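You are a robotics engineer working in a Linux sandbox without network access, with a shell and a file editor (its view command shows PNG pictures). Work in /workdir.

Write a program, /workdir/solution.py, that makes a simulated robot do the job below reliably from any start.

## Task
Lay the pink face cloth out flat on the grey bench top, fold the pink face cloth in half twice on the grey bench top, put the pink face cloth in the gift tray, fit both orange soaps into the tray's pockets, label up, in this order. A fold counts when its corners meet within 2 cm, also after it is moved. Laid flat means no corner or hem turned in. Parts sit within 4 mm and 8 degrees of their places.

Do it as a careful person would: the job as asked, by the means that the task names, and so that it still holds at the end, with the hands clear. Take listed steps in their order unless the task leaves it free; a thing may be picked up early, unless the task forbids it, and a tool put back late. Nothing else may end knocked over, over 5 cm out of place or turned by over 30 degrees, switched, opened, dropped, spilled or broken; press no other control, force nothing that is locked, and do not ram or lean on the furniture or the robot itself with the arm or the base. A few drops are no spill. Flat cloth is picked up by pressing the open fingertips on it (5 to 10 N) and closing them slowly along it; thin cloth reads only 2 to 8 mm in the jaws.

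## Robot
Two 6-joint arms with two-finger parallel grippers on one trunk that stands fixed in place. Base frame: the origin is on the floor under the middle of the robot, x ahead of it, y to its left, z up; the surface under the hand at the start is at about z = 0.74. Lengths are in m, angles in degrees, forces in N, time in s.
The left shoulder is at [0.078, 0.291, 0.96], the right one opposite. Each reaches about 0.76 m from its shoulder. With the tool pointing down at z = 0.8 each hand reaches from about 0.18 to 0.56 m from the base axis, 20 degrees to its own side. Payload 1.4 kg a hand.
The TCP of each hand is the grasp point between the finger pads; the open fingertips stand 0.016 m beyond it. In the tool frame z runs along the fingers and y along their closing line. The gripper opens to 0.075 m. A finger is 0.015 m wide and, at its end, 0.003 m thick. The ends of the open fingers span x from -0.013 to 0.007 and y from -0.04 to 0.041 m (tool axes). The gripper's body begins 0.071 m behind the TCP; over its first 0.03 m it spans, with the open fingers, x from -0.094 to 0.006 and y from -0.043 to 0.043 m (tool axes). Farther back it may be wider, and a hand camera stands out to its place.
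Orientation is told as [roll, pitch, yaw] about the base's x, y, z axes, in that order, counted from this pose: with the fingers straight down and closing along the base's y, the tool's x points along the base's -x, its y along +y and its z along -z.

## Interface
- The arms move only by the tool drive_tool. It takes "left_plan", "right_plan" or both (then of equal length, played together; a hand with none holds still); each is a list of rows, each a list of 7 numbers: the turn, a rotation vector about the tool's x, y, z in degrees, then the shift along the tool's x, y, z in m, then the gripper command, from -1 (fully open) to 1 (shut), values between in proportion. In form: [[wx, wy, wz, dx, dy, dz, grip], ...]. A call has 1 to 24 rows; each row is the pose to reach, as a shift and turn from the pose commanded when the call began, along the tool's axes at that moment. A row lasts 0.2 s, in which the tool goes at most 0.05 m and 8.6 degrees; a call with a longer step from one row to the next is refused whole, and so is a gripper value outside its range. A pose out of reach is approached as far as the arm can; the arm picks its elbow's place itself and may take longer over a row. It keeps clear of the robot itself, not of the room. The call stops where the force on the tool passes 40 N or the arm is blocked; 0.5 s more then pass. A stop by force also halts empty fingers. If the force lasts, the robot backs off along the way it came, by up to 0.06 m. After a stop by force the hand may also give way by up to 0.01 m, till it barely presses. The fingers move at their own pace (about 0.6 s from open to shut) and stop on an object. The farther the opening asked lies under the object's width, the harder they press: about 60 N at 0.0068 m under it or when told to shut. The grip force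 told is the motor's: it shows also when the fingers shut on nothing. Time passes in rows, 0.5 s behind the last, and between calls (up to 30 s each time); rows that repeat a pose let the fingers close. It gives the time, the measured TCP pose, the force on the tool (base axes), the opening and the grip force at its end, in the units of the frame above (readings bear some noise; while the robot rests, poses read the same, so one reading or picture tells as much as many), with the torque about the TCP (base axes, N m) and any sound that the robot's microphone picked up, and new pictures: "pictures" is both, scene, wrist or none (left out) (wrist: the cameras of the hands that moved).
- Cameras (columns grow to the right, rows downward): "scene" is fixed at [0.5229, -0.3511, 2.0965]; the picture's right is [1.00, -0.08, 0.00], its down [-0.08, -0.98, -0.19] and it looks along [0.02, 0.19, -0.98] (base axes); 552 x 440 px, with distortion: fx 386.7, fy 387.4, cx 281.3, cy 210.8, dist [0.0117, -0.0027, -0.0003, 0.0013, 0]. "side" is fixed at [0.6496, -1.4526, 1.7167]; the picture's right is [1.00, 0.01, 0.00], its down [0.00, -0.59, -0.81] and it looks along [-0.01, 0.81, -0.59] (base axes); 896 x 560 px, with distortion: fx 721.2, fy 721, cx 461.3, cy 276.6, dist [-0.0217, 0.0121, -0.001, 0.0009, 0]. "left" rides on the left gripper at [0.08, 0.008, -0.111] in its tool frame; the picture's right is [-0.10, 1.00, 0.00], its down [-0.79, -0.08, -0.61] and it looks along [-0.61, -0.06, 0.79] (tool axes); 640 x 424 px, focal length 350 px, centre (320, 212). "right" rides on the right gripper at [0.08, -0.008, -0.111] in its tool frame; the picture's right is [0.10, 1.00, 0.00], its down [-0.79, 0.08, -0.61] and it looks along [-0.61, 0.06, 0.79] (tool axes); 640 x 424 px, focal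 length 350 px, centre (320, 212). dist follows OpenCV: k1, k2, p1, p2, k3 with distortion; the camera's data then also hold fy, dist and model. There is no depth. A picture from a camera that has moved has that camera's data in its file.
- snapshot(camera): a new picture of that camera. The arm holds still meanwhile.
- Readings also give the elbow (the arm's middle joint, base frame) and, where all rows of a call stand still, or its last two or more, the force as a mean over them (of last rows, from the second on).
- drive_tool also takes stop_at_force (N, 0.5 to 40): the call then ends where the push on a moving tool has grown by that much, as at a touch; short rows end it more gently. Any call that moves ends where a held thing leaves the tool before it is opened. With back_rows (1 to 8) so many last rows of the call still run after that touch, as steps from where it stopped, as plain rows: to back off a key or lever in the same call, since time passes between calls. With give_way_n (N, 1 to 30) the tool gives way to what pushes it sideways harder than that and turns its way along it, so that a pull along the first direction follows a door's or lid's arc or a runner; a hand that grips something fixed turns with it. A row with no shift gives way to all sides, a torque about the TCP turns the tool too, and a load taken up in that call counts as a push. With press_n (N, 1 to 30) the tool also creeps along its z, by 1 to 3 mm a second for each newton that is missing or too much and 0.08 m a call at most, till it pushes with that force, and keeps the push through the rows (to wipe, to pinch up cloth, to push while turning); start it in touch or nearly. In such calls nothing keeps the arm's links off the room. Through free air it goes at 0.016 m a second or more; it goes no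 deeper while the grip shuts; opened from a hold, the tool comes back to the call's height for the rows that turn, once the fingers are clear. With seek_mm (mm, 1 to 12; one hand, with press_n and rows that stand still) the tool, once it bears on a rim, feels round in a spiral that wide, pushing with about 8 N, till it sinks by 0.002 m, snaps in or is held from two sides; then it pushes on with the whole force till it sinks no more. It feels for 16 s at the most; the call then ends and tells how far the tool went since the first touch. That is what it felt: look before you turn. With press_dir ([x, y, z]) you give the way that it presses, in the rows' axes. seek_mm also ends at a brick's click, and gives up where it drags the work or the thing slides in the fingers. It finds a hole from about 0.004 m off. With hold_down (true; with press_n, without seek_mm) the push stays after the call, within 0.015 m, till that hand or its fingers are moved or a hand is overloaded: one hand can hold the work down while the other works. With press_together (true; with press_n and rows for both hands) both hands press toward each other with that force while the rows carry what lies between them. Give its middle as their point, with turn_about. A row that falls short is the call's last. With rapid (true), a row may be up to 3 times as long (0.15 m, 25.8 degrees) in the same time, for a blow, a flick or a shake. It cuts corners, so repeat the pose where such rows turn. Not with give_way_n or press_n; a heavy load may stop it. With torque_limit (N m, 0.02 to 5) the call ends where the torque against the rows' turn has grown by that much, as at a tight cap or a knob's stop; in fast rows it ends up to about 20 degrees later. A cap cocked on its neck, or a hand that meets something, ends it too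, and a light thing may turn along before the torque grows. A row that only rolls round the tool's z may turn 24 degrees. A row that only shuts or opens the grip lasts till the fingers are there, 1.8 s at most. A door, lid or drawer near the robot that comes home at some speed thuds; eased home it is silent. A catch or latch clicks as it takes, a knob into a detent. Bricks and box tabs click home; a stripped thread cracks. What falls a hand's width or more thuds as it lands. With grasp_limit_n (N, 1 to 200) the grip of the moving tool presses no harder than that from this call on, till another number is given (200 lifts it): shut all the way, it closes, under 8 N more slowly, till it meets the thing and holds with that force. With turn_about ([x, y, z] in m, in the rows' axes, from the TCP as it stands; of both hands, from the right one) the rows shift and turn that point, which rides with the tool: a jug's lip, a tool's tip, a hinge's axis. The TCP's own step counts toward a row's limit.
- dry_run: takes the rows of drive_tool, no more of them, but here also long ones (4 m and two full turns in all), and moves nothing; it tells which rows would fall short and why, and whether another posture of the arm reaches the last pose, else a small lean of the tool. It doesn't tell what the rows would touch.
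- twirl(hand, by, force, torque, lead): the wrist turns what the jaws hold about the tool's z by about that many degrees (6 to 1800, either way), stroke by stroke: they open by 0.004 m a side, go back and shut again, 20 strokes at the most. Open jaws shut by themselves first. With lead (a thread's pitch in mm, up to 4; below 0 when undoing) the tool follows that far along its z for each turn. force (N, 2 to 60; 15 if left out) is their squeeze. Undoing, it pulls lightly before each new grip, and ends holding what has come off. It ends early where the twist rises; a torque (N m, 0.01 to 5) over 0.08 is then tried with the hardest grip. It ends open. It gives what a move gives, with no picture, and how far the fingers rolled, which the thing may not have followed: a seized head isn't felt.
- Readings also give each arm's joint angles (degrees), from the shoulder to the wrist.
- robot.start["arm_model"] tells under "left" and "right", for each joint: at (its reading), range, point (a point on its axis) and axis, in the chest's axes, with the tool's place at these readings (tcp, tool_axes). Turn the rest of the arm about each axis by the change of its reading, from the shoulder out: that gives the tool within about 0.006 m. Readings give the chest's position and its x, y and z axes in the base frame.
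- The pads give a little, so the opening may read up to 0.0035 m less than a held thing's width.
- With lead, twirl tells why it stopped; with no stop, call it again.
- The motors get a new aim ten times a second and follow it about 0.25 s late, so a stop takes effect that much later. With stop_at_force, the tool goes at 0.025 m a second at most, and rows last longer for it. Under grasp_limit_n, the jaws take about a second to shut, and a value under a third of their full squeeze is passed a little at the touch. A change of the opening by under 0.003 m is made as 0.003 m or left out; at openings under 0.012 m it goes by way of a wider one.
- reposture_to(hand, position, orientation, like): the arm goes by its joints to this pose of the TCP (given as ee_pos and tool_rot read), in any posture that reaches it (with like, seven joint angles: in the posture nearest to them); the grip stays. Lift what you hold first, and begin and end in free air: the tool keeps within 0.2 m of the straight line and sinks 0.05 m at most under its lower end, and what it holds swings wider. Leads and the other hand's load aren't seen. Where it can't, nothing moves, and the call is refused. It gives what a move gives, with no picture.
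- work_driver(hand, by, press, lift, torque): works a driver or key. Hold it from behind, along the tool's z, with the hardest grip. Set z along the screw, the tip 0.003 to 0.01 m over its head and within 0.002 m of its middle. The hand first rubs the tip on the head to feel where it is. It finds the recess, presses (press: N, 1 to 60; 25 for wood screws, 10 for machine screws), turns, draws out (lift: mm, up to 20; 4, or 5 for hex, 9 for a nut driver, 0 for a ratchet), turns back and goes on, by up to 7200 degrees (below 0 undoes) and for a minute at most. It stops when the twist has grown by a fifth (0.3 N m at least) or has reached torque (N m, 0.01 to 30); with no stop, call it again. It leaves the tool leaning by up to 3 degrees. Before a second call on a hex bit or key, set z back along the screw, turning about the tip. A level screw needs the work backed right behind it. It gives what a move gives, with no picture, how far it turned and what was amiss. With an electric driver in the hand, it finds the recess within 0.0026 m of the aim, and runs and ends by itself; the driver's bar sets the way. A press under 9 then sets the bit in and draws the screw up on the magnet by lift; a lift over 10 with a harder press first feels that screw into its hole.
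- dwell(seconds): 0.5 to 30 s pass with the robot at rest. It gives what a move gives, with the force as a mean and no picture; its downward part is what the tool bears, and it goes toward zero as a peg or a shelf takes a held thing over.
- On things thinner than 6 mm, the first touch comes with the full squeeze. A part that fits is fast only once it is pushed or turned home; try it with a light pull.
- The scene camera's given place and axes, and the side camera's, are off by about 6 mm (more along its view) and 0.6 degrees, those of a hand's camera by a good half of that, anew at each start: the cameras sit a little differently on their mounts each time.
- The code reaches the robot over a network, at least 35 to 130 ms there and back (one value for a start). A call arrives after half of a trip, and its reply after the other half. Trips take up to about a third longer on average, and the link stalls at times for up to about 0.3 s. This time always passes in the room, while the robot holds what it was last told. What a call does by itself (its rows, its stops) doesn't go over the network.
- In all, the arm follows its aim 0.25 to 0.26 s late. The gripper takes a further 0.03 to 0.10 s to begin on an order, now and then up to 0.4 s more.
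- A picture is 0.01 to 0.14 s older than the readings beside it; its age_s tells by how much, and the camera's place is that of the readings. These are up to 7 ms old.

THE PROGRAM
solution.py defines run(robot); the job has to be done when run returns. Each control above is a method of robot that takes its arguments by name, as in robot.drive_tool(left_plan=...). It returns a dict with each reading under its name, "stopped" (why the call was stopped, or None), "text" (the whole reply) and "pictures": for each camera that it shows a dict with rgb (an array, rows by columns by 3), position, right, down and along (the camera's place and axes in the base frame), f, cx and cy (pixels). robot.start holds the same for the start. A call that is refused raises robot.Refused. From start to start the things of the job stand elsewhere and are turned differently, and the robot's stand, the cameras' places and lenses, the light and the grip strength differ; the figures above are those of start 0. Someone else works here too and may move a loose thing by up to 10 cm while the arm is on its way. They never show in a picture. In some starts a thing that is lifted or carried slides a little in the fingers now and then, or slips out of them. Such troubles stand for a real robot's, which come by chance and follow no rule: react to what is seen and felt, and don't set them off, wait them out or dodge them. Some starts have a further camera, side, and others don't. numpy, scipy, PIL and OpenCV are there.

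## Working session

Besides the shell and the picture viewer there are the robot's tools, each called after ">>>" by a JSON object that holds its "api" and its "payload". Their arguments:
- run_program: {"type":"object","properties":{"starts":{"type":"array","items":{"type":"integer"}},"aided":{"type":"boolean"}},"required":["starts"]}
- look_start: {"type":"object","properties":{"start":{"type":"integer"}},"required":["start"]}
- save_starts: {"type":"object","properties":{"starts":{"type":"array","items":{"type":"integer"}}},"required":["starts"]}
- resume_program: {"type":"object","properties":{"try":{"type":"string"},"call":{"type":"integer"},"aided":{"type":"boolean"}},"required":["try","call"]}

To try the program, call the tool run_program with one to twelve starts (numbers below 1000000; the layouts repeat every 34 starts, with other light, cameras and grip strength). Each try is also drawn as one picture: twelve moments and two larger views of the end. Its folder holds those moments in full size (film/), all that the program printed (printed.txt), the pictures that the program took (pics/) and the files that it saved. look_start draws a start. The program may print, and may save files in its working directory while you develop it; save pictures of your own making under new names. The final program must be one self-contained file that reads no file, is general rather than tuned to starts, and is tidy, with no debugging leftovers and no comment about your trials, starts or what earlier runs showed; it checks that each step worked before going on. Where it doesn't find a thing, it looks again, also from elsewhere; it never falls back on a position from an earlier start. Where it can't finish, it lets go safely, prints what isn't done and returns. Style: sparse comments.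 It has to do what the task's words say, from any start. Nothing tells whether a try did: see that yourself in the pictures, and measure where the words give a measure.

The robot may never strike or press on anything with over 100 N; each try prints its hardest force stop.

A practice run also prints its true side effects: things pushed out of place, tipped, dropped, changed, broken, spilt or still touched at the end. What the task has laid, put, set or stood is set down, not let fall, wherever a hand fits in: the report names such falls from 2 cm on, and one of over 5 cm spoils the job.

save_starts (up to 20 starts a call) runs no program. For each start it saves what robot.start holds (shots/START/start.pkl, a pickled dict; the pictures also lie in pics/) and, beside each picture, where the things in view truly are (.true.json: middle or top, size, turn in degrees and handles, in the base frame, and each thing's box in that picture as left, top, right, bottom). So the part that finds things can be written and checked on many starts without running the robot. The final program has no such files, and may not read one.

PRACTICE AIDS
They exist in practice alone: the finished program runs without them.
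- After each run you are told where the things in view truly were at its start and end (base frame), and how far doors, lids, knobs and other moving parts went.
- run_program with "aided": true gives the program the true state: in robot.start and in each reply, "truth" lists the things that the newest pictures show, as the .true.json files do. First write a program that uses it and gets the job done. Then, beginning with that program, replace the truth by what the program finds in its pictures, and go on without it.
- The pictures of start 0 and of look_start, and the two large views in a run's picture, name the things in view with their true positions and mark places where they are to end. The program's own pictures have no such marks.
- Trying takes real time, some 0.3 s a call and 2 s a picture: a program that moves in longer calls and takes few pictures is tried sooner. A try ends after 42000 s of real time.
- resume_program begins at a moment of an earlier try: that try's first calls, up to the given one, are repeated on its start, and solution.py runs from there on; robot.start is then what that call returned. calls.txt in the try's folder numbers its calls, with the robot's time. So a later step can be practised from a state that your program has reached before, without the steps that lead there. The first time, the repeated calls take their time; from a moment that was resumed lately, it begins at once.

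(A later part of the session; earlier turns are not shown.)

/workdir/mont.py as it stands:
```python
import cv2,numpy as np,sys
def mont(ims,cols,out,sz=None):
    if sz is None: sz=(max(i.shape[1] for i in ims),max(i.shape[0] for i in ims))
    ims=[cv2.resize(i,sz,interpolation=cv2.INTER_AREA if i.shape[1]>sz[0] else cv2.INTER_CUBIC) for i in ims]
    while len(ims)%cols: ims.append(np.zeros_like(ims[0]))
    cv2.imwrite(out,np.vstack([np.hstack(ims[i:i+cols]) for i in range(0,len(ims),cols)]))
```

```bash
cd /workdir; cat src/b_vision.py src/d_things.py
```

```text
# ---------------------------------------------------------------- pictures

# Corners of a finger in the tool frame, y counted outward from its pad.
FINGER = np.array([[0.008, 0, 0.016], [0.008, 0.003, 0.016], [-0.013, 0, 0.016], [-0.013, 0.003, 0.016],
                   [0.007, 0.025, -0.05], [0.007, -0.001, -0.05], [-0.05, -0.001, -0.05],
                   [-0.04, 0.028, -0.05], [0.007, 0.025, -0.075]])
HOUSING = np.array([[x, y, z] for x in (0.006, -0.09) for y in (-0.046, 0.046) for z in (-0.056, -0.1)])


class View:
    """A picture with its camera, and its colours as measured against the grey bench."""

    def __init__(self, picture):
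        self.rgb = np.asarray(picture['rgb'], np.float32)
        self.at = np.array(picture['position'], float)
        u, _, vt = np.linalg.svd([picture['right'], picture['down'], picture['along']])
        self.axes = u @ vt
        self.K = np.array([[picture['f'], 0, picture['cx']],
                           [0, picture.get('fy') or picture['f'], picture['cy']], [0, 0, 1.0]])
        self.dist = np.array(np.zeros(5) if picture.get('dist') is None else picture['dist'], float)
        self.seen = np.ones(self.rgb.shape[:2], np.uint8)
        self.grey = None

    def pixels(self, points):
        c = (np.asarray(points, float) - self.at) @ self.axes.T
        depth = np.maximum(c[..., 2], 1e-3)
        x, y = c[..., 0] / depth, c[..., 1] / depth
        k1, k2, p1, p2, k3 = self.dist
        r2 = np.minimum(x * x + y * y, 2.0)
        g = 1 + r2 * (k1 + r2 * (k2 + r2 * k3))
        x, y = x * g + 2 * p1 * x * y + p2 * (r2 + 2 * x * x), y * g + p1 * (r2 + 2 * y * y) + 2 * p2 * x * y
        return np.stack([self.K[0, 0] * x + self.K[0, 2], self.K[1, 1] * y + self.K[1, 2]], -1)

    def hide(self, points):
        hull = cv2.convexHull(self.pixels(points).astype(np.int32))
        cv2.fillConvexPoly(self.seen, hull, 0)
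        cv2.polylines(self.seen, [hull], True, 0, 4)

    def hide_gripper(self, p, R, width):
        for part in [HOUSING] + [(FINGER + [0, width / 2, 0]) * [1, s, 1] for s in (1, -1)]:
            self.hide(p + part @ R.T)

    def hide_pink(self):
        r, g, b = cv2.split(cv2.blur(self.rgb, (5, 5)) / self.grey)
        pink = (r > 1.1 * g) & (g - b < 0.03 * g + 0.4 * (r - g))
        pink = cv2.morphologyEx(pink.astype(np.uint8), cv2.MORPH_OPEN, np.ones((7, 7), np.uint8))
        self.seen[cv2.dilate(pink, np.ones((9, 9), np.uint8)) > 0] = 0

    def mount_error(self, p, R, width):
        """How far the camera sits from its given place, in tool axes, going by the fingertips."""
        ends = p + np.array([[0.007, s * (width / 2 + 0.0016), TIP] for s in (1, -1)]) @ R.T
        grey = cv2.GaussianBlur(self.rgb.mean(2), (0, 0), 0.8)
        found = []
        for u, v in self.pixels(ends).astype(int):
            window = grey[v - 30:v + 40, u - 32:u + 33]
            dark, bright = np.percentile(window, (4, 60))
            labels = cv2.connectedComponents((window < (dark + bright) / 2).astype(np.uint8))[1]
            rows, columns = np.nonzero(labels == np.bincount(labels[-1], minlength=2)[1:].argmax() + 1)
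            if bright < 1.6 * dark or not len(rows) or rows.min() < 3:
                return None
            end = columns[rows < rows.min() + 3]
            if np.ptp(end) > 14:
                return None
            found.append([u - 32 + end.mean(), v - 30 + rows.min() - 0.5])
        fit = least_squares(lambda d: (self.pixels(ends - R @ d) - found).ravel(), np.zeros(3), x_scale=0.001)
        return fit.x if abs(fit.fun).max() < 4 and norm(fit.x) < 0.015 else None

    def balance(self, region=None):
        """Take the commonest nearly colourless tone as the bench's grey."""
        rgb = cv2.blur(self.rgb, (5, 5))
        use = (self.seen > 0) if region is None else region
        px = rgb[use & (rgb.max(2) < 250) & (rgb.min(2) > 45)][::3]
        ab = np.log(px[:, [0, 2]] / px[:, 1:2])
        plain = (ab[:, 0] < 0.12) & (abs(ab[:, 1] + 0.03) < 0.18) & (ab[:, 0] > -0.22)
        self.grey = np.median(px[plain], 0) if plain.sum() > 200 else np.full(3, 160.0)


class Patch:
    """A view redrawn from straight above on a level plane; columns run along x, rows along y."""

    def __init__(self, view, low, high, res, z=BENCH + 0.003):
        self.low, self.res = np.array(low, float), res
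        xs, ys = np.meshgrid(np.arange(low[0], high[0], res), np.arange(low[1], high[1], res))
        uv = view.pixels(np.stack([xs, ys, np.full_like(xs, z)], -1)).astype(np.float32)
        rgb = cv2.remap(view.rgb, uv, None, cv2.INTER_LINEAR, borderMode=cv2.BORDER_REPLICATE)
        self.seen = cv2.remap(view.seen, uv, None, cv2.INTER_NEAREST) > 0
        self.xy = np.stack([xs, ys], -1)
        rgb = cv2.GaussianBlur(rgb, (0, 0), 0.8)
        self.glare = rgb[..., 0] > 249
        rgb = rgb * (view.grey[1] / view.grey)
        self.light = rgb[..., 1] / view.grey[1]
        self.red = (rgb[..., 0] - rgb[..., 1]) / (rgb[..., 1] + 12)
        self.yellow = (rgb[..., 1] - rgb[..., 2]) / (rgb[..., 1] + 12)
        self.rgb = rgb  #DEV

    def place(self, px):
        return self.low + np.asarray(px, float) * self.res

    def pink(self):
        level = np.where(self.yellow < 0.03 + 0.4 * self.red, self.red, 0).astype(np.float32)
        size = int(0.03 / self.res) | 1
        smooth = cv2.blur(level, (size // 5 | 1, size // 5 | 1))
        peak = cv2.dilate(smooth, np.ones((size, size), np.uint8))
        # The cloth is the first thing to be overexposed, and then loses its colour.
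        mask = (level > np.clip(0.5 * peak, 0.06, 0.17)) | (self.glare & (self.yellow < 0.09))
        mask &= self.seen & (self.light > 0.2)
        return cv2.morphologyEx(mask.astype(np.uint8), cv2.MORPH_OPEN, np.ones((3, 3), np.uint8))

    def wood(self):
        return ramp(self.yellow, 0.08, 0.18) * ramp(self.red, -0.08, -0.02) * self.seen

    def mean_over(self, level, yaw, *boxes):
        """At each place, the mean level in boxes (x, y, half length, half width) turned by yaw."""
        half = int(max(math.hypot(abs(x) + a, abs(y) + b) for x, y, a, b in boxes) / self.res) + 2
        xy = np.stack(np.meshgrid(*[np.arange(-half, half + 1) * self.res] * 2), -1)
        u, v = xy @ heading(yaw), xy @ heading(yaw + 90)
        kernel = sum(np.clip(0.5 + np.minimum(a - abs(u - x), b - abs(v - y)) / self.res, 0, 1)
                     for x, y, a, b in boxes)
        return cv2.filter2D(level.astype(np.float32), -1, kernel / kernel.sum(), borderType=cv2.BORDER_CONSTANT)


def ramp(level, start, end):
    return np.clip((level - start) / (end - start), 0, 1)


def fit_line(points):
    middle = points.mean(0)
    return middle, np.linalg.svd(points - middle, full_matrices=False)[2][0]


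def crossing(a, b):
    return a[0] + a[1] * np.linalg.solve(np.c_[a[1], -b[1]], b[0] - a[0])[0]


class Corner:
    def __init__(self, index, xy, inward, angle):
        self.index, self.xy, self.inward, self.angle = index, xy, inward, angle


class Outline:
    """The cloth's silhouette: points 2 mm apart, anticlockwise, and its corners."""

    STEP = 0.002

    def __init__(self, points):
        if cv2.contourArea(points.astype(np.float32), True) < 0:
            points = points[::-1]
        points = sum(np.roll(points, k, 0) for k in range(-2, 3)) / 5
        ring = np.vstack([points, points[:1]])
        run = np.r_[0, np.cumsum(np.linalg.norm(np.diff(ring, axis=0), axis=1))]
        at = np.arange(0, run[-1], self.STEP)
        self.points = np.c_[np.interp(at, run, ring[:, 0]), np.interp(at, run, ring[:, 1])]
        m = cv2.moments((self.points * 1000).astype(np.float32))
        self.area = m['m00'] / 1e6
        self.centre = np.array([m['m10'], m['m01']]) / m['m00'] / 1000
        self.corners = self.find_corners()

    def stretch(self, a, b):
        return self.points[np.arange(a, b + 1) % len(self.points)]

    def find_corners(self):
        pts = self.points
        ahead = np.roll(pts, -14, 0) - np.roll(pts, -3, 0)
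        behind = np.roll(pts, 3, 0) - np.roll(pts, 14, 0)
        bend = wrap(np.degrees(np.arctan2(ahead[:, 1], ahead[:, 0]) - np.arctan2(behind[:, 1], behind[:, 0])))
        bend = sum(np.roll(bend, k) for k in range(-3, 4)) / 7
        peak = np.max([np.roll(bend, k) for k in range(-12, 13)], 0)
        corners = []
        for i in np.flatnonzero((bend >= peak) & (bend > 38)):
            inward = unit(unit(ahead[i]) - unit(behind[i]))
            near = self.stretch(i - 6, i + 6)
            k = int(np.argmin(near @ inward))
            corners.append(Corner(i + k - 6, near[k], inward, 180 - bend[i]))
        return corners

    def between(self, a, b):
        return self.stretch(a.index, a.index + (b.index - a.index) % len(self.points))

    def bulge(self, a, b):
        """How far the outline strays from the straight line from corner a on to corner b."""
        return float(abs((self.between(a, b) - a.xy) @ left_of(unit(b.xy - a.xy))).max())

    def quad(self):
        """The four crossings of the sides of the enclosing rectangle, each side fitted by itself."""
        box = cv2.boxPoints(cv2.minAreaRect((self.points * 1000).astype(np.float32))) / 1000
        if cv2.contourArea(box.astype(np.float32), True) < 0:
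            box = box[::-1]
        ends = [int(np.argmin(np.linalg.norm(self.points - c, axis=1))) for c in box]
        lines = []
        for a, b in zip(ends, ends[1:] + ends[:1]):
            side = self.stretch(a, a + (b - a) % len(self.points))
            lines.append(fit_line(side[len(side) // 10:len(side) - len(side) // 10]))
        return np.array([crossing(lines[i - 1], lines[i]) for i in range(4)])

    def is_like(self, other):
        return np.linalg.norm(self.points[::5, None] - other.points, axis=2).min(1).mean() < 0.005

    def is_flat(self):
        if self.area < 0.955 * CLOTH ** 2:
            return False
        quad = self.quad()
        sides = np.linalg.norm(quad - np.roll(quad, 1, 0), axis=1)
        cut = max(np.linalg.norm(self.points - c, axis=1).min() for c in quad)
        return sides.min() > 0.955 * CLOTH and cut < 0.011

    def is_folded(self, length, width):
        """Whether it is about a rectangle of these shares of the cloth's side."""
        if not -0.02 < self.area / CLOTH ** 2 - length * width < 0.075:
            return False
        quad = self.quad()
        sides = np.sort(np.linalg.norm(quad - np.roll(quad, 1, 0), axis=1))
        return abs(sides - 0.01 - CLOTH * np.repeat([width, length], 2)).max() < 0.035


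def find_cloth(view):
    patch = Patch(view, (0.05, -0.85), (1.0, 0.95), 0.0015)
    mask = cv2.morphologyEx(patch.pink(), cv2.MORPH_CLOSE, np.ones((3, 3), np.uint8))
    contours = cv2.findContours(mask, cv2.RETR_EXTERNAL, cv2.CHAIN_APPROX_NONE)[0]
    best, most = None, 0.03
    for contour in contours:
        if 0.006 < cv2.contourArea(contour) * patch.res ** 2 < 1.4 * CLOTH ** 2:
            inside = cv2.drawContours(np.zeros_like(mask), [contour], 0, 1, -1) > 0
            pinkness = np.percentile(patch.red[inside] - patch.yellow[inside], 80)
            if pinkness > most:
                best, most = contour, pinkness
    return None if best is None else Outline(patch.place(best[:, 0]))


def match_outline(view, points, xy, radius, search, z):
    """Where a hand camera sees the stretch of the outline round xy: the shift, or None."""
    res, half = 0.001, 1.5 * radius + search
    patch = Patch(view, xy - half, xy + half, res, BENCH + z)
    sample = np.where(patch.seen, 2.0 * patch.pink() - 1, 0)
    pad = int(search / res)
    drawn = np.zeros(np.add(sample.shape, 2 * pad), np.uint8)
    cv2.fillPoly(drawn, [np.round(((points - patch.low) / res + pad) * 8).astype(np.int32)], 1, shift=3)
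    drawn = 2 * drawn.astype(np.float32) - 1
    shifts = (pad - np.stack(np.meshgrid(np.arange(2 * pad + 1), np.arange(2 * pad + 1)), -1)) * res
    shift = np.zeros(2)
    for spread in (max(radius, 0.8 * search), radius, radius):
        weight = np.exp(-((patch.xy - xy - shift) ** 2).sum(-1) / (2 * spread ** 2)) * patch.seen
        if (weight * (sample > 0)).sum() < 0.03 * weight.sum():
            return None
        score = cv2.matchTemplate(drawn, (sample * weight / weight.sum()).astype(np.float32), cv2.TM_CCORR)
        best = np.unravel_index(np.argmax(score - 0.015 * (shifts ** 2).sum(-1) / search ** 2), score.shape)
        shift = shifts[best]
    DBG['match'] = round(float(score[best]), 2)  #DEV
    return shift if score[best] > 0.7 and abs(shift).max() < search else None



# ---------------------------------------------------------------- the tray and the soaps

# The tray's frame lies at the middle of its rim, x toward the pockets; a soap's at its centre, x lengthwise.
TRAY = np.array([0.134, 0.103, 0.032])
WALL, DIVIDER = 0.006, 0.069
BED, HALF_BED = np.array([-0.031, 0, -0.027]), 0.097
POCKETS = np.array([[0.1, 0.0462, -0.003], [0.1, -0.0462, -0.003]])
LIP, POCKET_DEPTH = np.array([0.022, 0.0277, 0]), 0.008
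SOAP, ROUND, BAND = np.array([0.026, 0.02, 0.01]), 0.0018, 0.0143
CUBE = np.array([[x, y, z] for x in (1, -1) for y in (1, -1) for z in (1, -1)])
BRIGHT, WARM, WOODEN = np.array([[0.4, 0.4, 0.4], [1, 0, -1], [1, 1, -1]])


def level_pose(xy, z, yaw):
    return np.array([xy[0], xy[1], z]), rz(math.radians(yaw))


def points_of(pose, points):
    return pose[0] + np.asarray(points, float) @ pose[1].T


def within(frame, pose):
    """A pose as told in another's frame."""
    return frame[1].T @ (pose[0] - frame[0]), frame[1].T @ pose[1]


def carried(frame, pose):
    return frame[0] + frame[1] @ pose[0], frame[1] @ pose[1]


def tray_edges():
    """Edges as (start, end, the way across them, the colour that is lost on crossing)."""
    x, y = TRAY[:2] - WALL / 2
    bars = [((-x, y, 0), (x, y, 0)), ((x, y, 0), (x, -y, 0)), ((x, -y, 0), (-x, -y, 0)),
            ((-x, -y, 0), (-x, y, 0)), ((DIVIDER, y, 0), (DIVIDER, -y, 0))]
    edges = []
    for a, b in np.array(bars):
        run = unit(b - a) * WALL
        for out in (np.cross(run, UP), np.cross(UP, run)):
            edges.append((a + run + out / 2, b - run + out / 2, out, WOODEN))
    for pocket, side in itertools.product(POCKETS, ((1, 0, 0), (-1, 0, 0), (0, 1, 0), (0, -1, 0))):
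        middle, run = pocket + side * LIP, 0.9 * np.cross(side, UP) * LIP
        edges.append((middle - run, middle + run, -np.array(side), BRIGHT))
    return edges


def soap_edges(eye):
    """The edges of a soap that are seen from `eye`, a point in its frame."""
    x, y, z = np.eye(3)
    core, edges = SOAP - ROUND, []
    faces = [s * axis for axis in (z, y, x) for s in (1, -1)]
    shown = [face @ eye > abs(face) @ SOAP + 0.05 * norm(eye) for face in faces]
    for i, face in enumerate(faces):
        for j, other in enumerate(faces):
            if not shown[i] or face @ other or shown[j] and i > 0:
                continue
            run, axis = np.cross(face, other), (face + other) * core
            out = unit(face + other) if shown[j] else unit(np.cross(run, eye - axis))
            middle, end = axis + ROUND * out * np.sign(out @ (face + other)), abs(run) @ core
            spans = [(-end, -BAND - 0.001), (BAND + 0.001, end)] if run @ x else [(-end, end)]
            if shown[j]:
                spans = [(0.002 - BAND, BAND - 0.002)] if run @ x else spans
            edges += [(middle + a * run, middle + b * run, other, BRIGHT if shown[j] else WARM) for a, b in spans]
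        if shown[i] and not face @ x:
            run = np.cross(face, x) * core
            edges += [(face * SOAP + s * BAND * x - run, face * SOAP + s * BAND * x + run, -s * x, WARM)
                      for s in (1, -1)]
    return edges


def fit_edges(view, edges, pose, doubt, step, blurs):
    """Pull a pose, known to `doubt` (shifts, turns), onto the picture's edges: (share of them found, pose)."""
    rows = [(a + f * (b - a), unit(b - a), unit(out), colour) for a, b, out, colour in edges
            for f in np.linspace(0, 1, int(norm(b - a) / step) + 2)]
    points, tangents, outs, colours = map(np.array, zip(*rows))
    image = cv2.GaussianBlur(view.rgb / view.grey.astype(np.float32), (0, 0), 0.7)
    prior = np.diag(1 / np.r_[doubt[:3], np.radians(doubt[3:])] ** 2)
    x = np.zeros(6)

    def moved(x):
        return pose[0] + x[:3], turn_of(x[3:]) @ pose[1]

    def project(x, offset=0):
        return view.pixels(points_of(moved(x), points + offset))

    def drops(at, normal, offsets):
        uv = (at[:, None] + offsets[:, None] * normal[:, None]).astype(np.float32)
        gap = (1.2 * normal[:, None]).astype(np.float32)
        before, after = (cv2.remap(image, uv + s * gap, None, cv2.INTER_LINEAR) for s in (-1, 1))
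        seen = np.minimum(*(cv2.remap(view.seen, uv + 2 * s * gap, None, cv2.INTER_NEAREST) for s in (-1, 1)))
        return np.maximum(((before - after) * colours[:, None]).sum(-1), 0) * seen, seen

    for blur in blurs:
        at = project(x)
        normal = (project(x, 1e-3 * tangents) - at)[:, ::-1] * [1, -1]
        normal *= np.sign((normal * (project(x, 1e-3 * outs) - at)).sum(1, keepdims=True))
        normal /= np.linalg.norm(normal, axis=1, keepdims=True) + 1e-9
        offsets = np.arange(-2 * blur - 1, 2 * blur + 1.1, 0.5)
        pull = drops(at, normal, offsets)[0] ** 3 * np.exp(-0.5 * (offsets / blur) ** 2)
        shift = pull @ offsets / (pull.sum(1) + 1e-9)
        weight = np.minimum(np.cbrt(pull.max(1)) / 0.15, 1) ** 2 / (blur ** 2 + 2 * shift ** 2) / 4
        J = np.stack([((project(x + d) - at) * normal).sum(1) / 1e-4 for d in 1e-4 * np.eye(6)], 1)
        x += np.linalg.solve(J.T * weight @ J + prior, J.T @ (weight * shift) * 1.3 - prior @ x)
    drop, seen = drops(project(x), normal, np.zeros(1))
    return float(np.minimum(drop / 0.12, 1).sum() / max(seen.sum(), 0.25 * len(seen))), moved(x)


def fit_tray(view, pose, doubt, blurs=(8, 6, 5, 4, 3, 3, 2, 2, 1.5, 1.5, 1.5)):
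    return fit_edges(view, tray_edges(), pose, doubt, 0.003, blurs)


def fit_soap(view, pose, doubt, blurs=(8, 6, 5, 4, 3, 3, 2, 2)):
    for stage in (blurs, (2, 1.5, 1.5, 1.5)):
        edges = soap_edges(pose[1].T @ (view.at - pose[0]))
        if not edges:
            return 0.0, pose
        score, pose = fit_edges(view, edges, pose, doubt, 0.0012, stage)
    return score, pose


def best_of(fits):
    return max(fits, key=lambda fit: fit[0])


def rough_tray(view, low, high, yaws):
    """The place and yaw, but for a half turn, at which the tray's outline best fits the wood in view."""
    patch = Patch(view, low, high, 0.004, BENCH + 0.02)
    wood, (a, b) = (2 * patch.wood() - 1) * patch.seen * (1 - patch.pink()), TRAY[:2]
    margin = [(s * (a + 0.02), 0, 0.015, b) for s in (1, -1)] + [(0, s * (b + 0.02), a, 0.015) for s in (1, -1)]
    scores = np.array([patch.mean_over(wood, yaw, (0, 0, a, b)) - 0.5 * patch.mean_over(wood, yaw, *margin)
                       for yaw in yaws])
    k, row, column = np.unravel_index(scores.argmax(), scores.shape)
    DBG['rough'] = round(float(scores.max()), 2)  #DEV
    return (patch.xy[row, column], yaws[k]) if scores.max() > 0.2 else None


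def find_tray(view):
    """The tray's pose in a fixed camera's picture, or None."""
    rough = rough_tray(view, (0.05, -0.85), (1.0, 0.75), np.arange(0, 180, 5))
    if rough is None:
        return None
    score, pose = best_of(fit_tray(view, level_pose(rough[0], BENCH + TRAY[2], rough[1] + flip),
                                   (0.02, 0.02, 0.005, 0.3, 0.3, 5), (4, 3, 3, 2, 2, 1.5, 1.5))
                          for flip in (0, 180))
    DBG['tray'] = DBG['rough'], score  #DEV
    return pose if score > 0.35 else None


def sight_tray(view, guess):
    """The tray's full pose in a hand camera's picture, or None."""
    doubt = (0.02, 0.02, 0.012, 4, 4, 5)
    fits = [fit_tray(view, guess, doubt)]
    if fits[0][0] < 0.85:
        rough = rough_tray(view, guess[0][:2] - 0.3, guess[0][:2] + 0.3,
                           bearing(guess[1][:, 0]) + np.arange(-30, 31, 5))
        for dx, dy in [(0, 0), (1, 0), (-1, 0), (0, 1), (0, -1), (1, 1), (1, -1), (-1, 1), (-1, -1)] if rough else []:
            start = level_pose(rough[0] + 0.011 * np.array([dx, dy]), BENCH + TRAY[2], rough[1])
            fits.append(fit_tray(view, start, doubt, (14, 12, 10, 8, 8, 6, 6, 5, 4, 3, 3, 2, 2, 1.5, 1.5)))
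    score, pose = best_of(fits)
    DBG['tray'] = [round(f[0], 2) for f in fits]  #DEV
    return pose if score > 0.62 else None


def sight_soap(view, guess, spread=0.008):
    """The full pose of a soap that lies about at `guess`, or None."""
    doubt = (0.01, 0.01, 0.008, 4, 4, 10)
    offsets = [(0, 0, 0), (1, 0, 0), (-1, 0, 0), (0, 1, 0), (0, -1, 0), (0, 0, 1), (0, 0, -1)]
    fits = [fit_soap(view, (guess[0] + spread * np.array(offset), guess[1]), doubt) for offset in offsets]
    score, pose = best_of(fits)
    DBG['soap'] = [round(f[0], 2) for f in fits]  #DEV
    return pose if score > 0.6 else None


def find_soaps(view, low=(0.1, -0.7), high=(0.78, 0.6), z=BENCH + 0.014):
    """Rough poses of the soaps that lie label up, the clearest first."""
    patch = Patch(view, low, high, 0.002, z + SOAP[2])
    orange = ramp(patch.red + patch.yellow, 0, 0.9) * patch.seen
    green = ramp(patch.red, 0, -0.4) * (patch.yellow > -0.02) * patch.seen
    middle, half, yaws, scores = (SOAP[0] + BAND) / 2, (SOAP[0] - BAND) / 2, np.arange(0, 180, 10), []
    for yaw in yaws:
        ends = np.minimum(*(patch.mean_over(orange, yaw, (s * middle, 0, half, SOAP[1])) for s in (1, -1)))
        band = patch.mean_over(orange, yaw, (0, 0, BAND - 0.003, SOAP[1]))
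        stripe = np.maximum(*(patch.mean_over(green, yaw, (0, s * 0.015, 0.012, 0.005)) for s in (1, -1)))
        scores.append(np.maximum(ends - band, 0) * (0.25 + ramp(stripe, 0.02, 0.3)))
    scores = np.array(scores)
    best, found = scores.max(0), []
    while best.max() > max(0.08, 0.25 * scores.max()) and len(found) < 2:
        spot = np.unravel_index(best.argmax(), best.shape)
        DBG.setdefault('soaps', []).append(round(float(best.max()), 2))  #DEV
        found.append(level_pose(patch.xy[spot], z, yaws[scores[:, spot[0], spot[1]].argmax()]))
        best[np.linalg.norm(patch.xy - patch.xy[spot], axis=2) < 0.055] = 0
    DBG.setdefault('soaps', []).append(round(float(best.max()), 2))  #DEV
    return found


DBG = {}  #DEV
```

```bash
cd /workdir; cat mm.py; ls runs/045_start84 runs/045_start84/pics | head -120; grep -n "" runs/045_start84/log.txt | cut -c1-200 | sed -n 1,140p
```

```text
import cv2,sys
from mont import mont
ims=[]
for a in sys.argv[2:]:
    run,*ns=a.split(',')
    for n in ns:
        import glob
        f=glob.glob(f'runs/{run}/pics/{n}*.png')[0]; im=cv2.imread(f)
        if 'scene' in f:
            import numpy as np
            h=cv2.cvtColor(im,cv2.COLOR_BGR2LAB)[...,1].astype(int); h=cv2.blur(h.astype(np.float32),(15,15)); y,x=np.unravel_index(h.argmax(),h.shape)
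            im=cv2.resize(cv2.getRectSubPix(im,(150,100),(float(x),float(y))),(640,424),interpolation=cv2.INTER_CUBIC)
        elif 'side' not in f: im=im[::-1,::-1].copy()
        cv2.putText(im,run[4:]+' '+n,(3,24),0,0.8,(0,0,255),2); ims.append(im)
mont(ims,int(sys.argv[1]),'v/m0.png',(400,265))
runs/045_start84:
calls.txt
film
film.png
log.txt
pics
printed.txt
shots.json
solution.py

runs/045_start84/pics:
000_left.json
000_left.png
000_right.json
000_right.png
000_scene.json
000_scene.png
000_side.json
000_side.png
003_scene.json
003_scene.png
005_left.json
005_left.png
010_left.json
010_left.png
023_scene.json
023_scene.png
027_left.json
027_left.png
027_right.json
027_right.png
032_left.json
032_left.png
032_right.json
032_right.png
049_scene.json
049_scene.png
053_left.json
053_left.png
053_right.json
053_right.png
057_left.json
057_left.png
057_right.json
057_right.png
063_left.json
063_left.png
063_right.json
063_right.png
070_left.json
070_left.png
070_right.json
070_right.png
074_left.json
074_left.png
074_right.json
074_right.png
080_left.json
080_left.png
080_right.json
080_right.png
096_scene.json
096_scene.png
098_left.json
098_left.png
102_left.json
102_left.png
108_left.json
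108_left.png
117_left.json
117_left.png
121_left.json
121_left.png
126_left.json
126_left.png
140_scene.json
140_scene.png
142_right.json
142_right.png
144_right.json
144_right.png
149_right.json
149_right.png
154_right.json
154_right.png
159_right.json
159_right.png
161_right.json
161_right.png
167_right.json
167_right.png
173_right.json
173_right.png
178_right.json
178_right.png
183_scene.json
183_scene.png
185_right.json
185_right.png
190_right.json
190_right.png
193_right.json
193_right.png
195_right.json
195_right.png
197_right.json
197_right.png
203_right.json
203_right.png
207_right.json
207_right.png
208_right.json
208_right.png
211_right.json
211_right.png
215_scene.json
215_scene.png
217_right.json
217_right.png
222_right.json
1:LOOK t=4/5 area=0.37 angles=[138, 108, 120, 98] open=0.36 top=0.792 oc=[[0.565, 0.249, 0.743], [0.452, 0.186, 0.745], [0.502, 0.161, 0.762], [0.665, 0.179, 0.744]]
2:  holds [] []
3:PULL left [0.477 0.171] [0.28 0.27]
4:  sight left [-23.  14.] [0. 0.] 0.97
5:  sight left [0. 2.] [-23.  14.] 0.97
6:  pinch   t=22 l p=[0.47  0.201 0.757] e=[0.  2.7 0.2] rot=[ 0. -0. 33.] F=[-0. -0. 11.] w=0.0048 ff=12.9
7:  carry   t=23 l p=[0.446 0.213 0.797] e=[4.8 0.1 1.1] rot=[-1. -1. 33.] F=[ 7. -2.  0.] w=0.0042 ff=9.8
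8:  carry   t=26 l p=[0.273 0.302 0.762] e=[-1.9  4.6 -0.9] rot=[ 1.  4. 10.] F=[ 0. -2.  3.] w=0.004 ff=9.2
9:LOOK t=31/70 area=0.78 angles=[89, 138, 97, 97] open=0.78 top=0.77 oc=[[0.445, 0.292, 0.743], [0.249, 0.304, 0.747], [0.39, 0.091, 0.743], [0.575, 0.199, 0.743]]
10:  holds [28, 42, 56, 89] [20, 41]
11:LAY edge [0.28 0.29] [0.41 0.08]
12:  sight left [-1.  1.] [-23.  16.] 0.98
13:  sight right [-5. 16.] [-17.  12.] 0.98
14:  sight left [1. 0.] [-24.  17.] 0.98
15:  sight right [-3.  0.] [-22.  28.] 0.98
16:  pinch   t=47 l p=[0.282 0.3   0.756] e=[-3.1 -4.3 -1.1] rot=[  5.  -4. -57.] F=[-6. -2.  8.] w=0.0038 ff=15.1
17:  pinch   t=47 r p=[0.394 0.131 0.764] e=[-6.7 -2.2  7.3] rot=[ -6. -16. 124.] F=[-10. -10.  11.] w=0.0047 ff=16.4
18:  carry   t=49 l p=[0.286 0.302 0.796] e=[ 1.3 -3.  -0.1] rot=[  6.  -5. -57.] F=[-1. -2. -5.] w=0.0038 ff=14.4
19:  carry   t=49 r p=[0.401 0.135 0.796] e=[-0.2  2.6  0.3] rot=[ -7. -16. 124.] F=[ 9. 13. -2.] w=0.0046 ff=15.0
20:  carry   t=54 l p=[0.637 0.281 1.046] e=[-5.  -4.2 -1.1] rot=[ 38. -11. -98.] F=[-12.  -1.  -6.] w=0.0038 ff=13.9
21:  carry   t=54 r p=[0.64  0.054 1.032] e=[  0.4   0.6 -10.1] rot=[-56. -33. 113.] F=[-14.  -7.  -5.] w=0.0043 ff=13.9
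22:  carry   t=56 l p=[0.309 0.28  0.766] e=[-2.9 -5.2  2.2] rot=[ -1. -14. -90.] F=[ 5.  1. -3.] w=0.0038 ff=13.9
23:  carry   t=56 r p=[0.315 0.061 0.768] e=[5.2 1.3 4.2] rot=[  0. -13.  90.] F=[ 6.  8. -2.] w=0.0042 ff=14.4
24:LOOK t=64/121 area=1.00 angles=[98, 95, 99, 97] open=1.0 top=0.75 oc=[[0.55, 0.31, 0.743], [0.284, 0.291, 0.747], [0.299, 0.031, 0.743], [0.562, 0.041, 0.743]]
25:FOLD1
26:  sight left [-1. -2.] [-23.  17.] 0.97
27:  sight right [1. 1.] [-25.  28.] 0.98
28:  sight left [1. 1.] [-24.  15.] 0.97
29:  sight right [0. 1.] [-24.  29.] 0.98
30:  touch   t=76 l p=[0.287 0.276 0.758] e=[-8.2  1.3 -3. ] rot=[ 10. -13. -90.] F=[-0.  1.  6.] w=0.0482 ff=0.0
31:  touch   t=76 r p=[0.302 0.053 0.766] e=[-2.7 -7.3  5. ] rot=[-11. -13.  94.] F=[ 1.  1. 11.] w=0.0479 ff=0.0
32:  touch   t=79 l p=[0.3   0.275 0.757] e=[ 1.7 -0.5 -0.1] rot=[ -2. -14. -87.] F=[ 0. -2.  5.] w=0.0484 ff=0.0
33:  touch   t=79 r p=[0.312 0.062 0.764] e=[3.4 1.  6.9] rot=[  1. -14.  92.] F=[-3. -3.  9.] w=0.0479 ff=0.1
34:  sight left [-2. -3.] [-23.  16.] 0.95
35:  gauge l in=4.1 side=2.3 level=-0.8
36:  sight right [3. 0.] [-24.  30.] 0.97
37:  gauge r in=0.7 side=0.9 level=6.6
38:  LEVEL l layers=1 bench=-1.4 step=2.3 trim=-2.1
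39:  LEVEL r layers=1 bench=6.4 step=2.0 trim=-2.4
40:  pinch   t=83 l p=[0.313 0.275 0.756] e=[-7.8 -0.3 -0.5] rot=[  7. -14. -89.] F=[-5.  1.  9.] w=0.0038 ff=53.8
41:  pinch   t=83 r p=[0.327 0.061 0.763] e=[-5.  -1.3  6.7] rot=[ -7. -14.  94.] F=[-6. -6. 12.] w=0.0042 ff=53.8
42:BITE left 40 -19 0.0038
43:BITE right 37 23 0.0042
44:  carry   t=85 l p=[0.289 0.274 0.899] e=[ 5.3  0.5 -1.3] rot=[  2. -14. -88.] F=[-0.  2. -4.] w=0.0038 ff=54.1
45:  carry   t=85 r p=[0.302 0.062 0.897] e=[ 6.3  1.  -3.1] rot=[ -1. -14.  92.] F=[ 1. -2. -2.] w=0.0038 ff=54.0
46:  carry   t=87 l p=[0.29  0.263 0.816] e=[ 3.9 -0.7  2.7] rot=[  1. -14. -88.] F=[-0. -1.  3.] w=0.0038 ff=54.0
47:  carry   t=87 r p=[0.318 0.049 0.822] e=[1.8 1.8 1.3] rot=[ -1. -14.  92.] F=[-1.  0.  2.] w=0.0038 ff=54.2
48:  sight left [-11.  10.] [-25.  13.] 0.93
49:  sight right [26. 17.] [-21.  30.] 0.95
50:TR lay L tip [303, 247, 60] C [298, 265, 66] D [437, 309, 3] sh [-35, 20] | R tip [320, 41, 66] B [318, 13, 62] A [474, 43, 3] sh [7, 37] top 78
51:  carry   t=91 l p=[0.339 0.273 0.822] e=[3.4 0.8 1.2] rot=[  1. -14. -88.] F=[-6. -2.  1.] w=0.0038 ff=54.1
52:  carry   t=91 r p=[0.403 0.059 0.83 ] e=[0.7 1.2 1.2] rot=[ -1. -14.  93.] F=[-11.  -9.   0.] w=0.0038 ff=54.0
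53:  sight left [ 0. 14.] [-36.  18.] 0.94
54:  sight right [-1.  8.] [ 6. 37.] 0.96
55:TR lay L tip [352, 255, 67] C [346, 273, 72] D [437, 309, 3] sh [-34, 34] | R tip [405, 47, 74] B [403, 21, 70] A [474, 43, 3] sh [7, 45] top 85
56:  carry   t=93 l p=[0.367 0.285 0.795] e=[ 4.1 -1.6  1.6] rot=[  1. -14. -88.] F=[-5. -2.  1.] w=0.0038 ff=53.5
57:  carry   t=93 r p=[0.43  0.07  0.802] e=[1.2 3.8 0.9] rot=[ -1. -14.  93.] F=[-13. -11.  -0.] w=0.0038 ff=53.9
58:  sight left [-2.  7.] [-36.  32.] 0.91
59:  sight right [0. 1.] [ 5. 45.] 0.97
60:TR lay L tip [378, 268, 38] C [374, 285, 44] D [437, 309, 3] sh [-36, 39] | R tip [433, 56, 45] B [430, 30, 38] A [475, 43, 3] sh [7, 46] top 57
61:  carry   t=98 l p=[0.378 0.291 0.766] e=[ 5.1 -1.8  0.4] rot=[  1. -14. -88.] F=[-5. -3.  3.] w=0.0038 ff=53.7
62:  carry   t=98 r p=[0.444 0.073 0.775] e=[2.8 4.9 2.8] rot=[ -1. -15.  92.] F=[-9. -5.  2.] w=0.0038 ff=54.1
63:  carry   t=99 l p=[0.381 0.29  0.764] e=[ 7.3 -2.4  3.2] rot=[  1. -14. -88.] F=[-2. -1.  4.] w=0.0038 ff=54.7
64:  carry   t=99 r p=[0.443 0.072 0.769] e=[2.1 4.2 0.3] rot=[ -1. -15.  93.] F=[ 9. 10.  5.] w=0.0038 ff=53.9
65:  carry   t=101 l p=[0.385 0.293 0.767] e=[-2.3  0.1 -0.5] rot=[ 17. -13. -92.] F=[-6.  1.  2.] w=0.0456 ff=0.2
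66:  carry   t=101 r p=[0.455 0.071 0.777] e=[-0.2  2.1  1.9] rot=[-18. -14.  96.] F=[-9. -9.  2.] w=0.0458 ff=0.0
67:  carry   t=103 l p=[0.417 0.295 0.812] e=[ 0.1  0.6 -2. ] rot=[ 18. -13. -92.] F=[-0. -1. -4.] w=0.0456 ff=0.1
68:  carry   t=103 r p=[0.487 0.071 0.822] e=[ 2.  1. -0.] rot=[-19. -14.  96.] F=[-10.  -9.  -0.] w=0.0458 ff=0.1
69:LOOK t=110/210 area=0.50 angles=[105, 93, 88, 97] open=0.5 top=0.763 oc=[[0.414, 0.319, 0.743], [0.41, 0.318, 0.758], [0.484, 0.068, 0.757], [0.475, 0.066, 0.743]]
70:ST fold1 B-A[9, 2] C-D[-4, -1] z [3, 17, 18, 3] A [478, 48] D [429, 303] top 23 t=110
71:FOLD2
72:  sight left [ 1. -1.] [-25.  13.] 0.98
73:  sight left [0. 2.] [-24.  12.] 0.98
74:  touch   t=119 l p=[0.363 0.301 0.761] e=[-0.2  0.5 -1.8] rot=[-14.  -1.  11.] F=[-1. -1.  7.] w=0.0529 ff=0.1
75:  touch   t=122 l p=[0.365 0.3   0.759] e=[0.6 2.2 1.8] rot=[-1. -0. 11.] F=[1. 0. 8.] w=0.053 ff=0.1
76:  sight left [-1. -1.] [-24.  14.] 0.98
77:  gauge l in=-2.6 side=1.3 level=3.7
78:  LEVEL l layers=2 bench=-0.6 step=4.4 trim=-2.8
79:  pinch   t=126 l p=[0.367 0.287 0.758] e=[-1.5  7.7  1.8] rot=[-17.  -1.  12.] F=[-1.  2. 14.] w=0.008 ff=51.7
80:  carry   t=127 l p=[0.367 0.28  0.776] e=[-3.   4.5 -4.3] rot=[-19.  -0.  12.] F=[-0.  0. -4.] w=0.0072 ff=47.9
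81:  carry   t=129 l p=[0.395 0.191 0.851] e=[-1.6  2.3  0.3] rot=[-0.  0. 11.] F=[-7.  2.  1.] w=0.007 ff=47.1
82:  carry   t=131 l p=[0.409 0.147 0.853] e=[-3.5  3.3 -0.2] rot=[-0.  1. 11.] F=[-8.  4.  0.] w=0.007 ff=46.8
83:  sight left [-4.  8.] [-24.  13.] 0.96
84:TR lay L tip [429, 35, 97] C [476, 44, 111] D [477, 44, 97] sh [-23, 28] | R tip [101, -562, 167] B [486, -61, 16] A [477, -60, 3] sh [-15, 34] top 118
85:  carry   t=133 l p=[0.421 0.115 0.825] e=[ 1.6  1.8 -2.2] rot=[-0.  0. 11.] F=[-9.  5.  1.] w=0.007 ff=46.8
86:  sight left [ 3. -1.] [-28.  21.] 0.96
87:TR lay L tip [435, 0, 69] C [482, 10, 84] D [482, 11, 72] sh [-20, 26] | R tip [101, -562, 167] B [486, -62, 16] A [477, -61, 3] sh [-15, 34] top 92
88:  carry   t=135 l p=[0.425 0.104 0.809] e=[ 0.4  1.9 -1. ] rot=[-0.  0. 11.] F=[-9.  6.  1.] w=0.007 ff=47.1
89:  sight left [ 0. -1.] [-25.  20.] 0.95
90:TR lay L tip [437, -14, 54] C [483, -4, 70] D [483, -3, 58] sh [-21, 25] | R tip [101, -562, 167] B [487, -62, 16] A [477, -61, 3] sh [-15, 34] top 78
91:  carry   t=139 l p=[0.43  0.088 0.78 ] e=[ 2.  -1.7  3.2] rot=[-0. -0. 11.] F=[-9.  5.  2.] w=0.007 ff=46.8
92:  carry   t=140 l p=[0.43  0.087 0.775] e=[ 2.5 -2.8  5.5] rot=[-0. -1. 11.] F=[0. 1. 4.] w=0.007 ff=47.0
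93:  carry   t=143 l p=[0.431 0.074 0.779] e=[0.3 1.2 2.7] rot=[-17.  -1.  11.] F=[-6.  3.  2.] w=0.0518 ff=0.7
94:  carry   t=144 l p=[0.431 0.072 0.819] e=[ 0.3 -0.7 -4.7] rot=[-17.  -1.  11.] F=[-0.  1. -3.] w=0.0518 ff=0.1
95:LOOK t=150/305 area=0.27 angles=[100, 101, 98, 124] open=0.28 top=0.779 oc=[[0.484, 0.078, 0.766], [0.49, 0.061, 0.756], [0.483, 0.073, 0.747], [0.472, 0.072, 0.743]]
96:ST fold2 B[-1, -11] C[-14, -16] D[4, -13] max=21 z [3, 7, 16, 26] A [-19, -477] top 39 t=150
97:STOW
98:  plans [(28, 20, 180), (45, 44, 270)]
99:  tray [ 14.53  -15.382  -1.518] {'rough': 1.47, 'tray': [0.99]}
100:  sight right [11. -2.] [-21.  30.] 0.94
101:  sight right [-2.  1.] [-10.  28.] 0.93
102:  touch   t=163 r p=[0.458 0.072 0.769] e=[-6.3 -6.8  4.5] rot=[ 17. -18.   6.] F=[ 5.  4. 10.] w=0.0637 ff=0.1
103:  touch   t=166 r p=[0.462 0.078 0.766] e=[-1.9 -2.3  6.5] rot=[  7. -20.  11.] F=[-10.  -9.  11.] w=0.0638 ff=0.0
104:  sight right [-15.   1.] [-12.  29.] 0.92
105:  gauge r in=-6.2 side=2.5 level=12.1
106:NOTE again
107:  touch   t=171 r p=[0.467 0.082 0.766] e=[ 1.8 -3.   7.1] rot=[  7. -20.  10.] F=[ 1.  0. 10.] w=0.0638 ff=0.2
108:  sight right None [-11.  34.] 0.89
109:  gauge r in=-3.4 side=-1.3 level=12.8
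110:  LEVEL r layers=4 bench=5.9 step=9.2 trim=0.2
111:  pinch   t=175 r p=[0.469 0.099 0.76 ] e=[ 7.9 -6.4  7.4] rot=[ 43. -15.  -2.] F=[-6. -7. 14.] w=0.0092 ff=54.0
112:ST held B[-3, -9] C[-13, -15] D[-13, -18] max=23 z [6, 10, 24, 30] A [-6, -491] top 37 t=176
113:  carry   t=178 r p=[0.463 0.133 0.899] e=[ 7.8 -1.6 -2. ] rot=[ 42. -16.  -1.] F=[-1. -0. -4.] w=0.0074 ff=48.5
114:  carry   t=185 r p=[ 0.576 -0.475  0.913] e=[ 1.4 -1.8 -0. ] rot=[ 42. -16. -82.] F=[-9.  5. -1.] w=0.0071 ff=47.0
115:  tray None {'rough': 0.17, 'tray': [0.05]}
116:  carry   t=188 r p=[ 0.526 -0.486  0.8  ] e=[-4.5  2.8 -7.7] rot=[ 40. -16. -82.] F=[1. 0. 5.] w=0.0071 ff=46.7
117:  carry   t=189 r p=[ 0.522 -0.497  0.787] e=[ 1.5 -4.4  0. ] rot=[ 33. -18. -80.] F=[ 1. -1.  3.] w=0.007 ff=46.5
118:ST down B[-2, -9] C[-10, -16] D[-9, -21] max=23 z [29, 34, 48, 53] A [325, -648] top 57 t=190
119:  carry   t=192 r p=[ 0.501 -0.506  0.785] e=[ 2.9 -5.4  0.9] rot=[ 10. -20. -74.] F=[-9.  3.  0.] w=0.058 ff=0.0
120:  carry   t=194 r p=[ 0.502 -0.507  0.831] e=[ 3.2 -5.8  0.5] rot=[  9. -20. -74.] F=[-0. -0. -4.] w=0.058 ff=0.0
121:LOOK t=198/439 area=0.26 angles=[113, 107, 99, 113] open=0.26 top=0.786 oc=[[0.517, -0.532, 0.764], [0.503, -0.533, 0.755], [0.519, -0.525, 0.748], [0.509, -0.515, 0.748]]
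122:ST stow B[6, -13] C[-12, -15] D[2, -19] max=19 z [8, 8, 15, 24] A [300, -659] top 46 t=198
123:BED along -69.0 83.0 across -89.0 49.0 area 0.265 overhang -0.008 tray [ 0.513 -0.469]
124:SURVEY 197.9 [ 0.513 -0.469  0.774] -159 [array([ 0.302, -0.344,  0.754]), array([ 0.302, -0.422,  0.754])] {'rough': 1.13, 'tray': (1.13, 0.8062224569164704), 'soaps': [0.36, 0.33, 0.04]}
125:PLAN right [ 0. 0. 16.] [180.  0. 90.] 0 180
126:  soap [ 0.288 -0.336  0.754] {'soaps': [0.9, 0.88, 0.04], 'soap': [0.99, 0.99, 0.46, 0.99, 0.99, 0.99, 0.99]} [ 291. -335.1 750. ] [-3.2 2.9 89. ]
127:  bring   t=208 r p=[ 0.295 -0.335  0.794] e=[ 4.6 -0.3  2.4] rot=[-3. -4. -1.] F=[-5.  1.  1.] w=0.07 ff=0.1
128:  soap [ 0.289 -0.333  0.75 ] {'soaps': [0.92, 0.91, 0.03], 'soap': [1.0, 1.0, 0.45, 1.0, 1.0, 1.0, 1.0]} [ 291.2 -333.6 750.9] [-2.9 2.1 88.5]
129:  bring   t=211 r p=[ 0.289 -0.334  0.766] e=[-1.1 -0.7 -1. ] rot=[-3. -3. -2.] F=[0. 1. 4.] w=0.07 ff=0.1
130:  at soap [-0.5 2.1 15.3] [-179.6  0.7  89.8] want [ 0. 0. 16.] [180.  0. 90.] {'soap': [1.0, 0.68, 1.0, 1.0, 0.19, 1.0, 1.0]}
131:  grip    t=214 r p=[ 0.289 -0.333  0.765] e=[-1.1 -0.3 -1.6] rot=[-2. -3. -2.] F=[0. 1. 3.] w=0.0515 ff=15.9
132:  held [-0.5 2.1 14.8] [-179.6  0.9  89.5] {'soap': [1.0, 1.0, 1.0, 1.0, 1.0, 1.0, 1.0]}
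133:  held [-0.3 1.1 14.2] [-179.7  0.3  89.9] {'soap': [0.98, 0.98, 0.98, 0.98, 0.98, 0.98, 0.98]}
134:  tray [ 499.7 -460.2 768.4] [  2.6  -1.5 -159.3] {'tray': [0.99]}
135:  MISFIT [18.446  7.509 46.161] -0.6 2.1 | true [18.3  6.  47. ] -1 1 tray [0.502, -0.452] -158.0
136:  bring   t=225 r p=[ 0.425 -0.539  0.816] e=[ 2.5 -1.4  1.3] rot=[-3.  1. 21.] F=[ 5. -3. -1.] w=0.0515 ff=16.2
137:  held [-0.2 1.2 14.3] [-179.8  0.2  89.9] {'soap': [0.98, 0.98, 0.98, 0.98, 0.98, 0.98, 0.98]}
138:  tray [ 501.5 -458.6 769.1] [  2.5  -1.4 -159.1] {'tray': [1.0]}
139:  MISFIT [ 2.522 -0.543 28.398] -0.2 0.7 | true [ 2.3 -1.6 29. ] -0 2 tray [0.502, -0.452] -158.0
140:  bring   t=229 r p=[ 0.425 -0.537  0.801] e=[0.1 0.1 0. ] rot=[-3.  1. 21.] F=[-8.  3.  0.] w=0.0515 ff=16.9
```

```bash
cd /workdir; python3 - <<'E'
import cv2
from mont import mont
ims=[]
for n in ['098_left','102_left','121_left','144_right','149_right','208_right']:
    im=cv2.imread(f'runs/045_start84/pics/{n}.png')[::-1,::-1].copy(); cv2.putText(im,n,(3,24),0,0.8,(0,0,255),2); ims.append(im)
mont(ims,2,'v/m0.png',(640,424))
E
```

```text
(no output)
```

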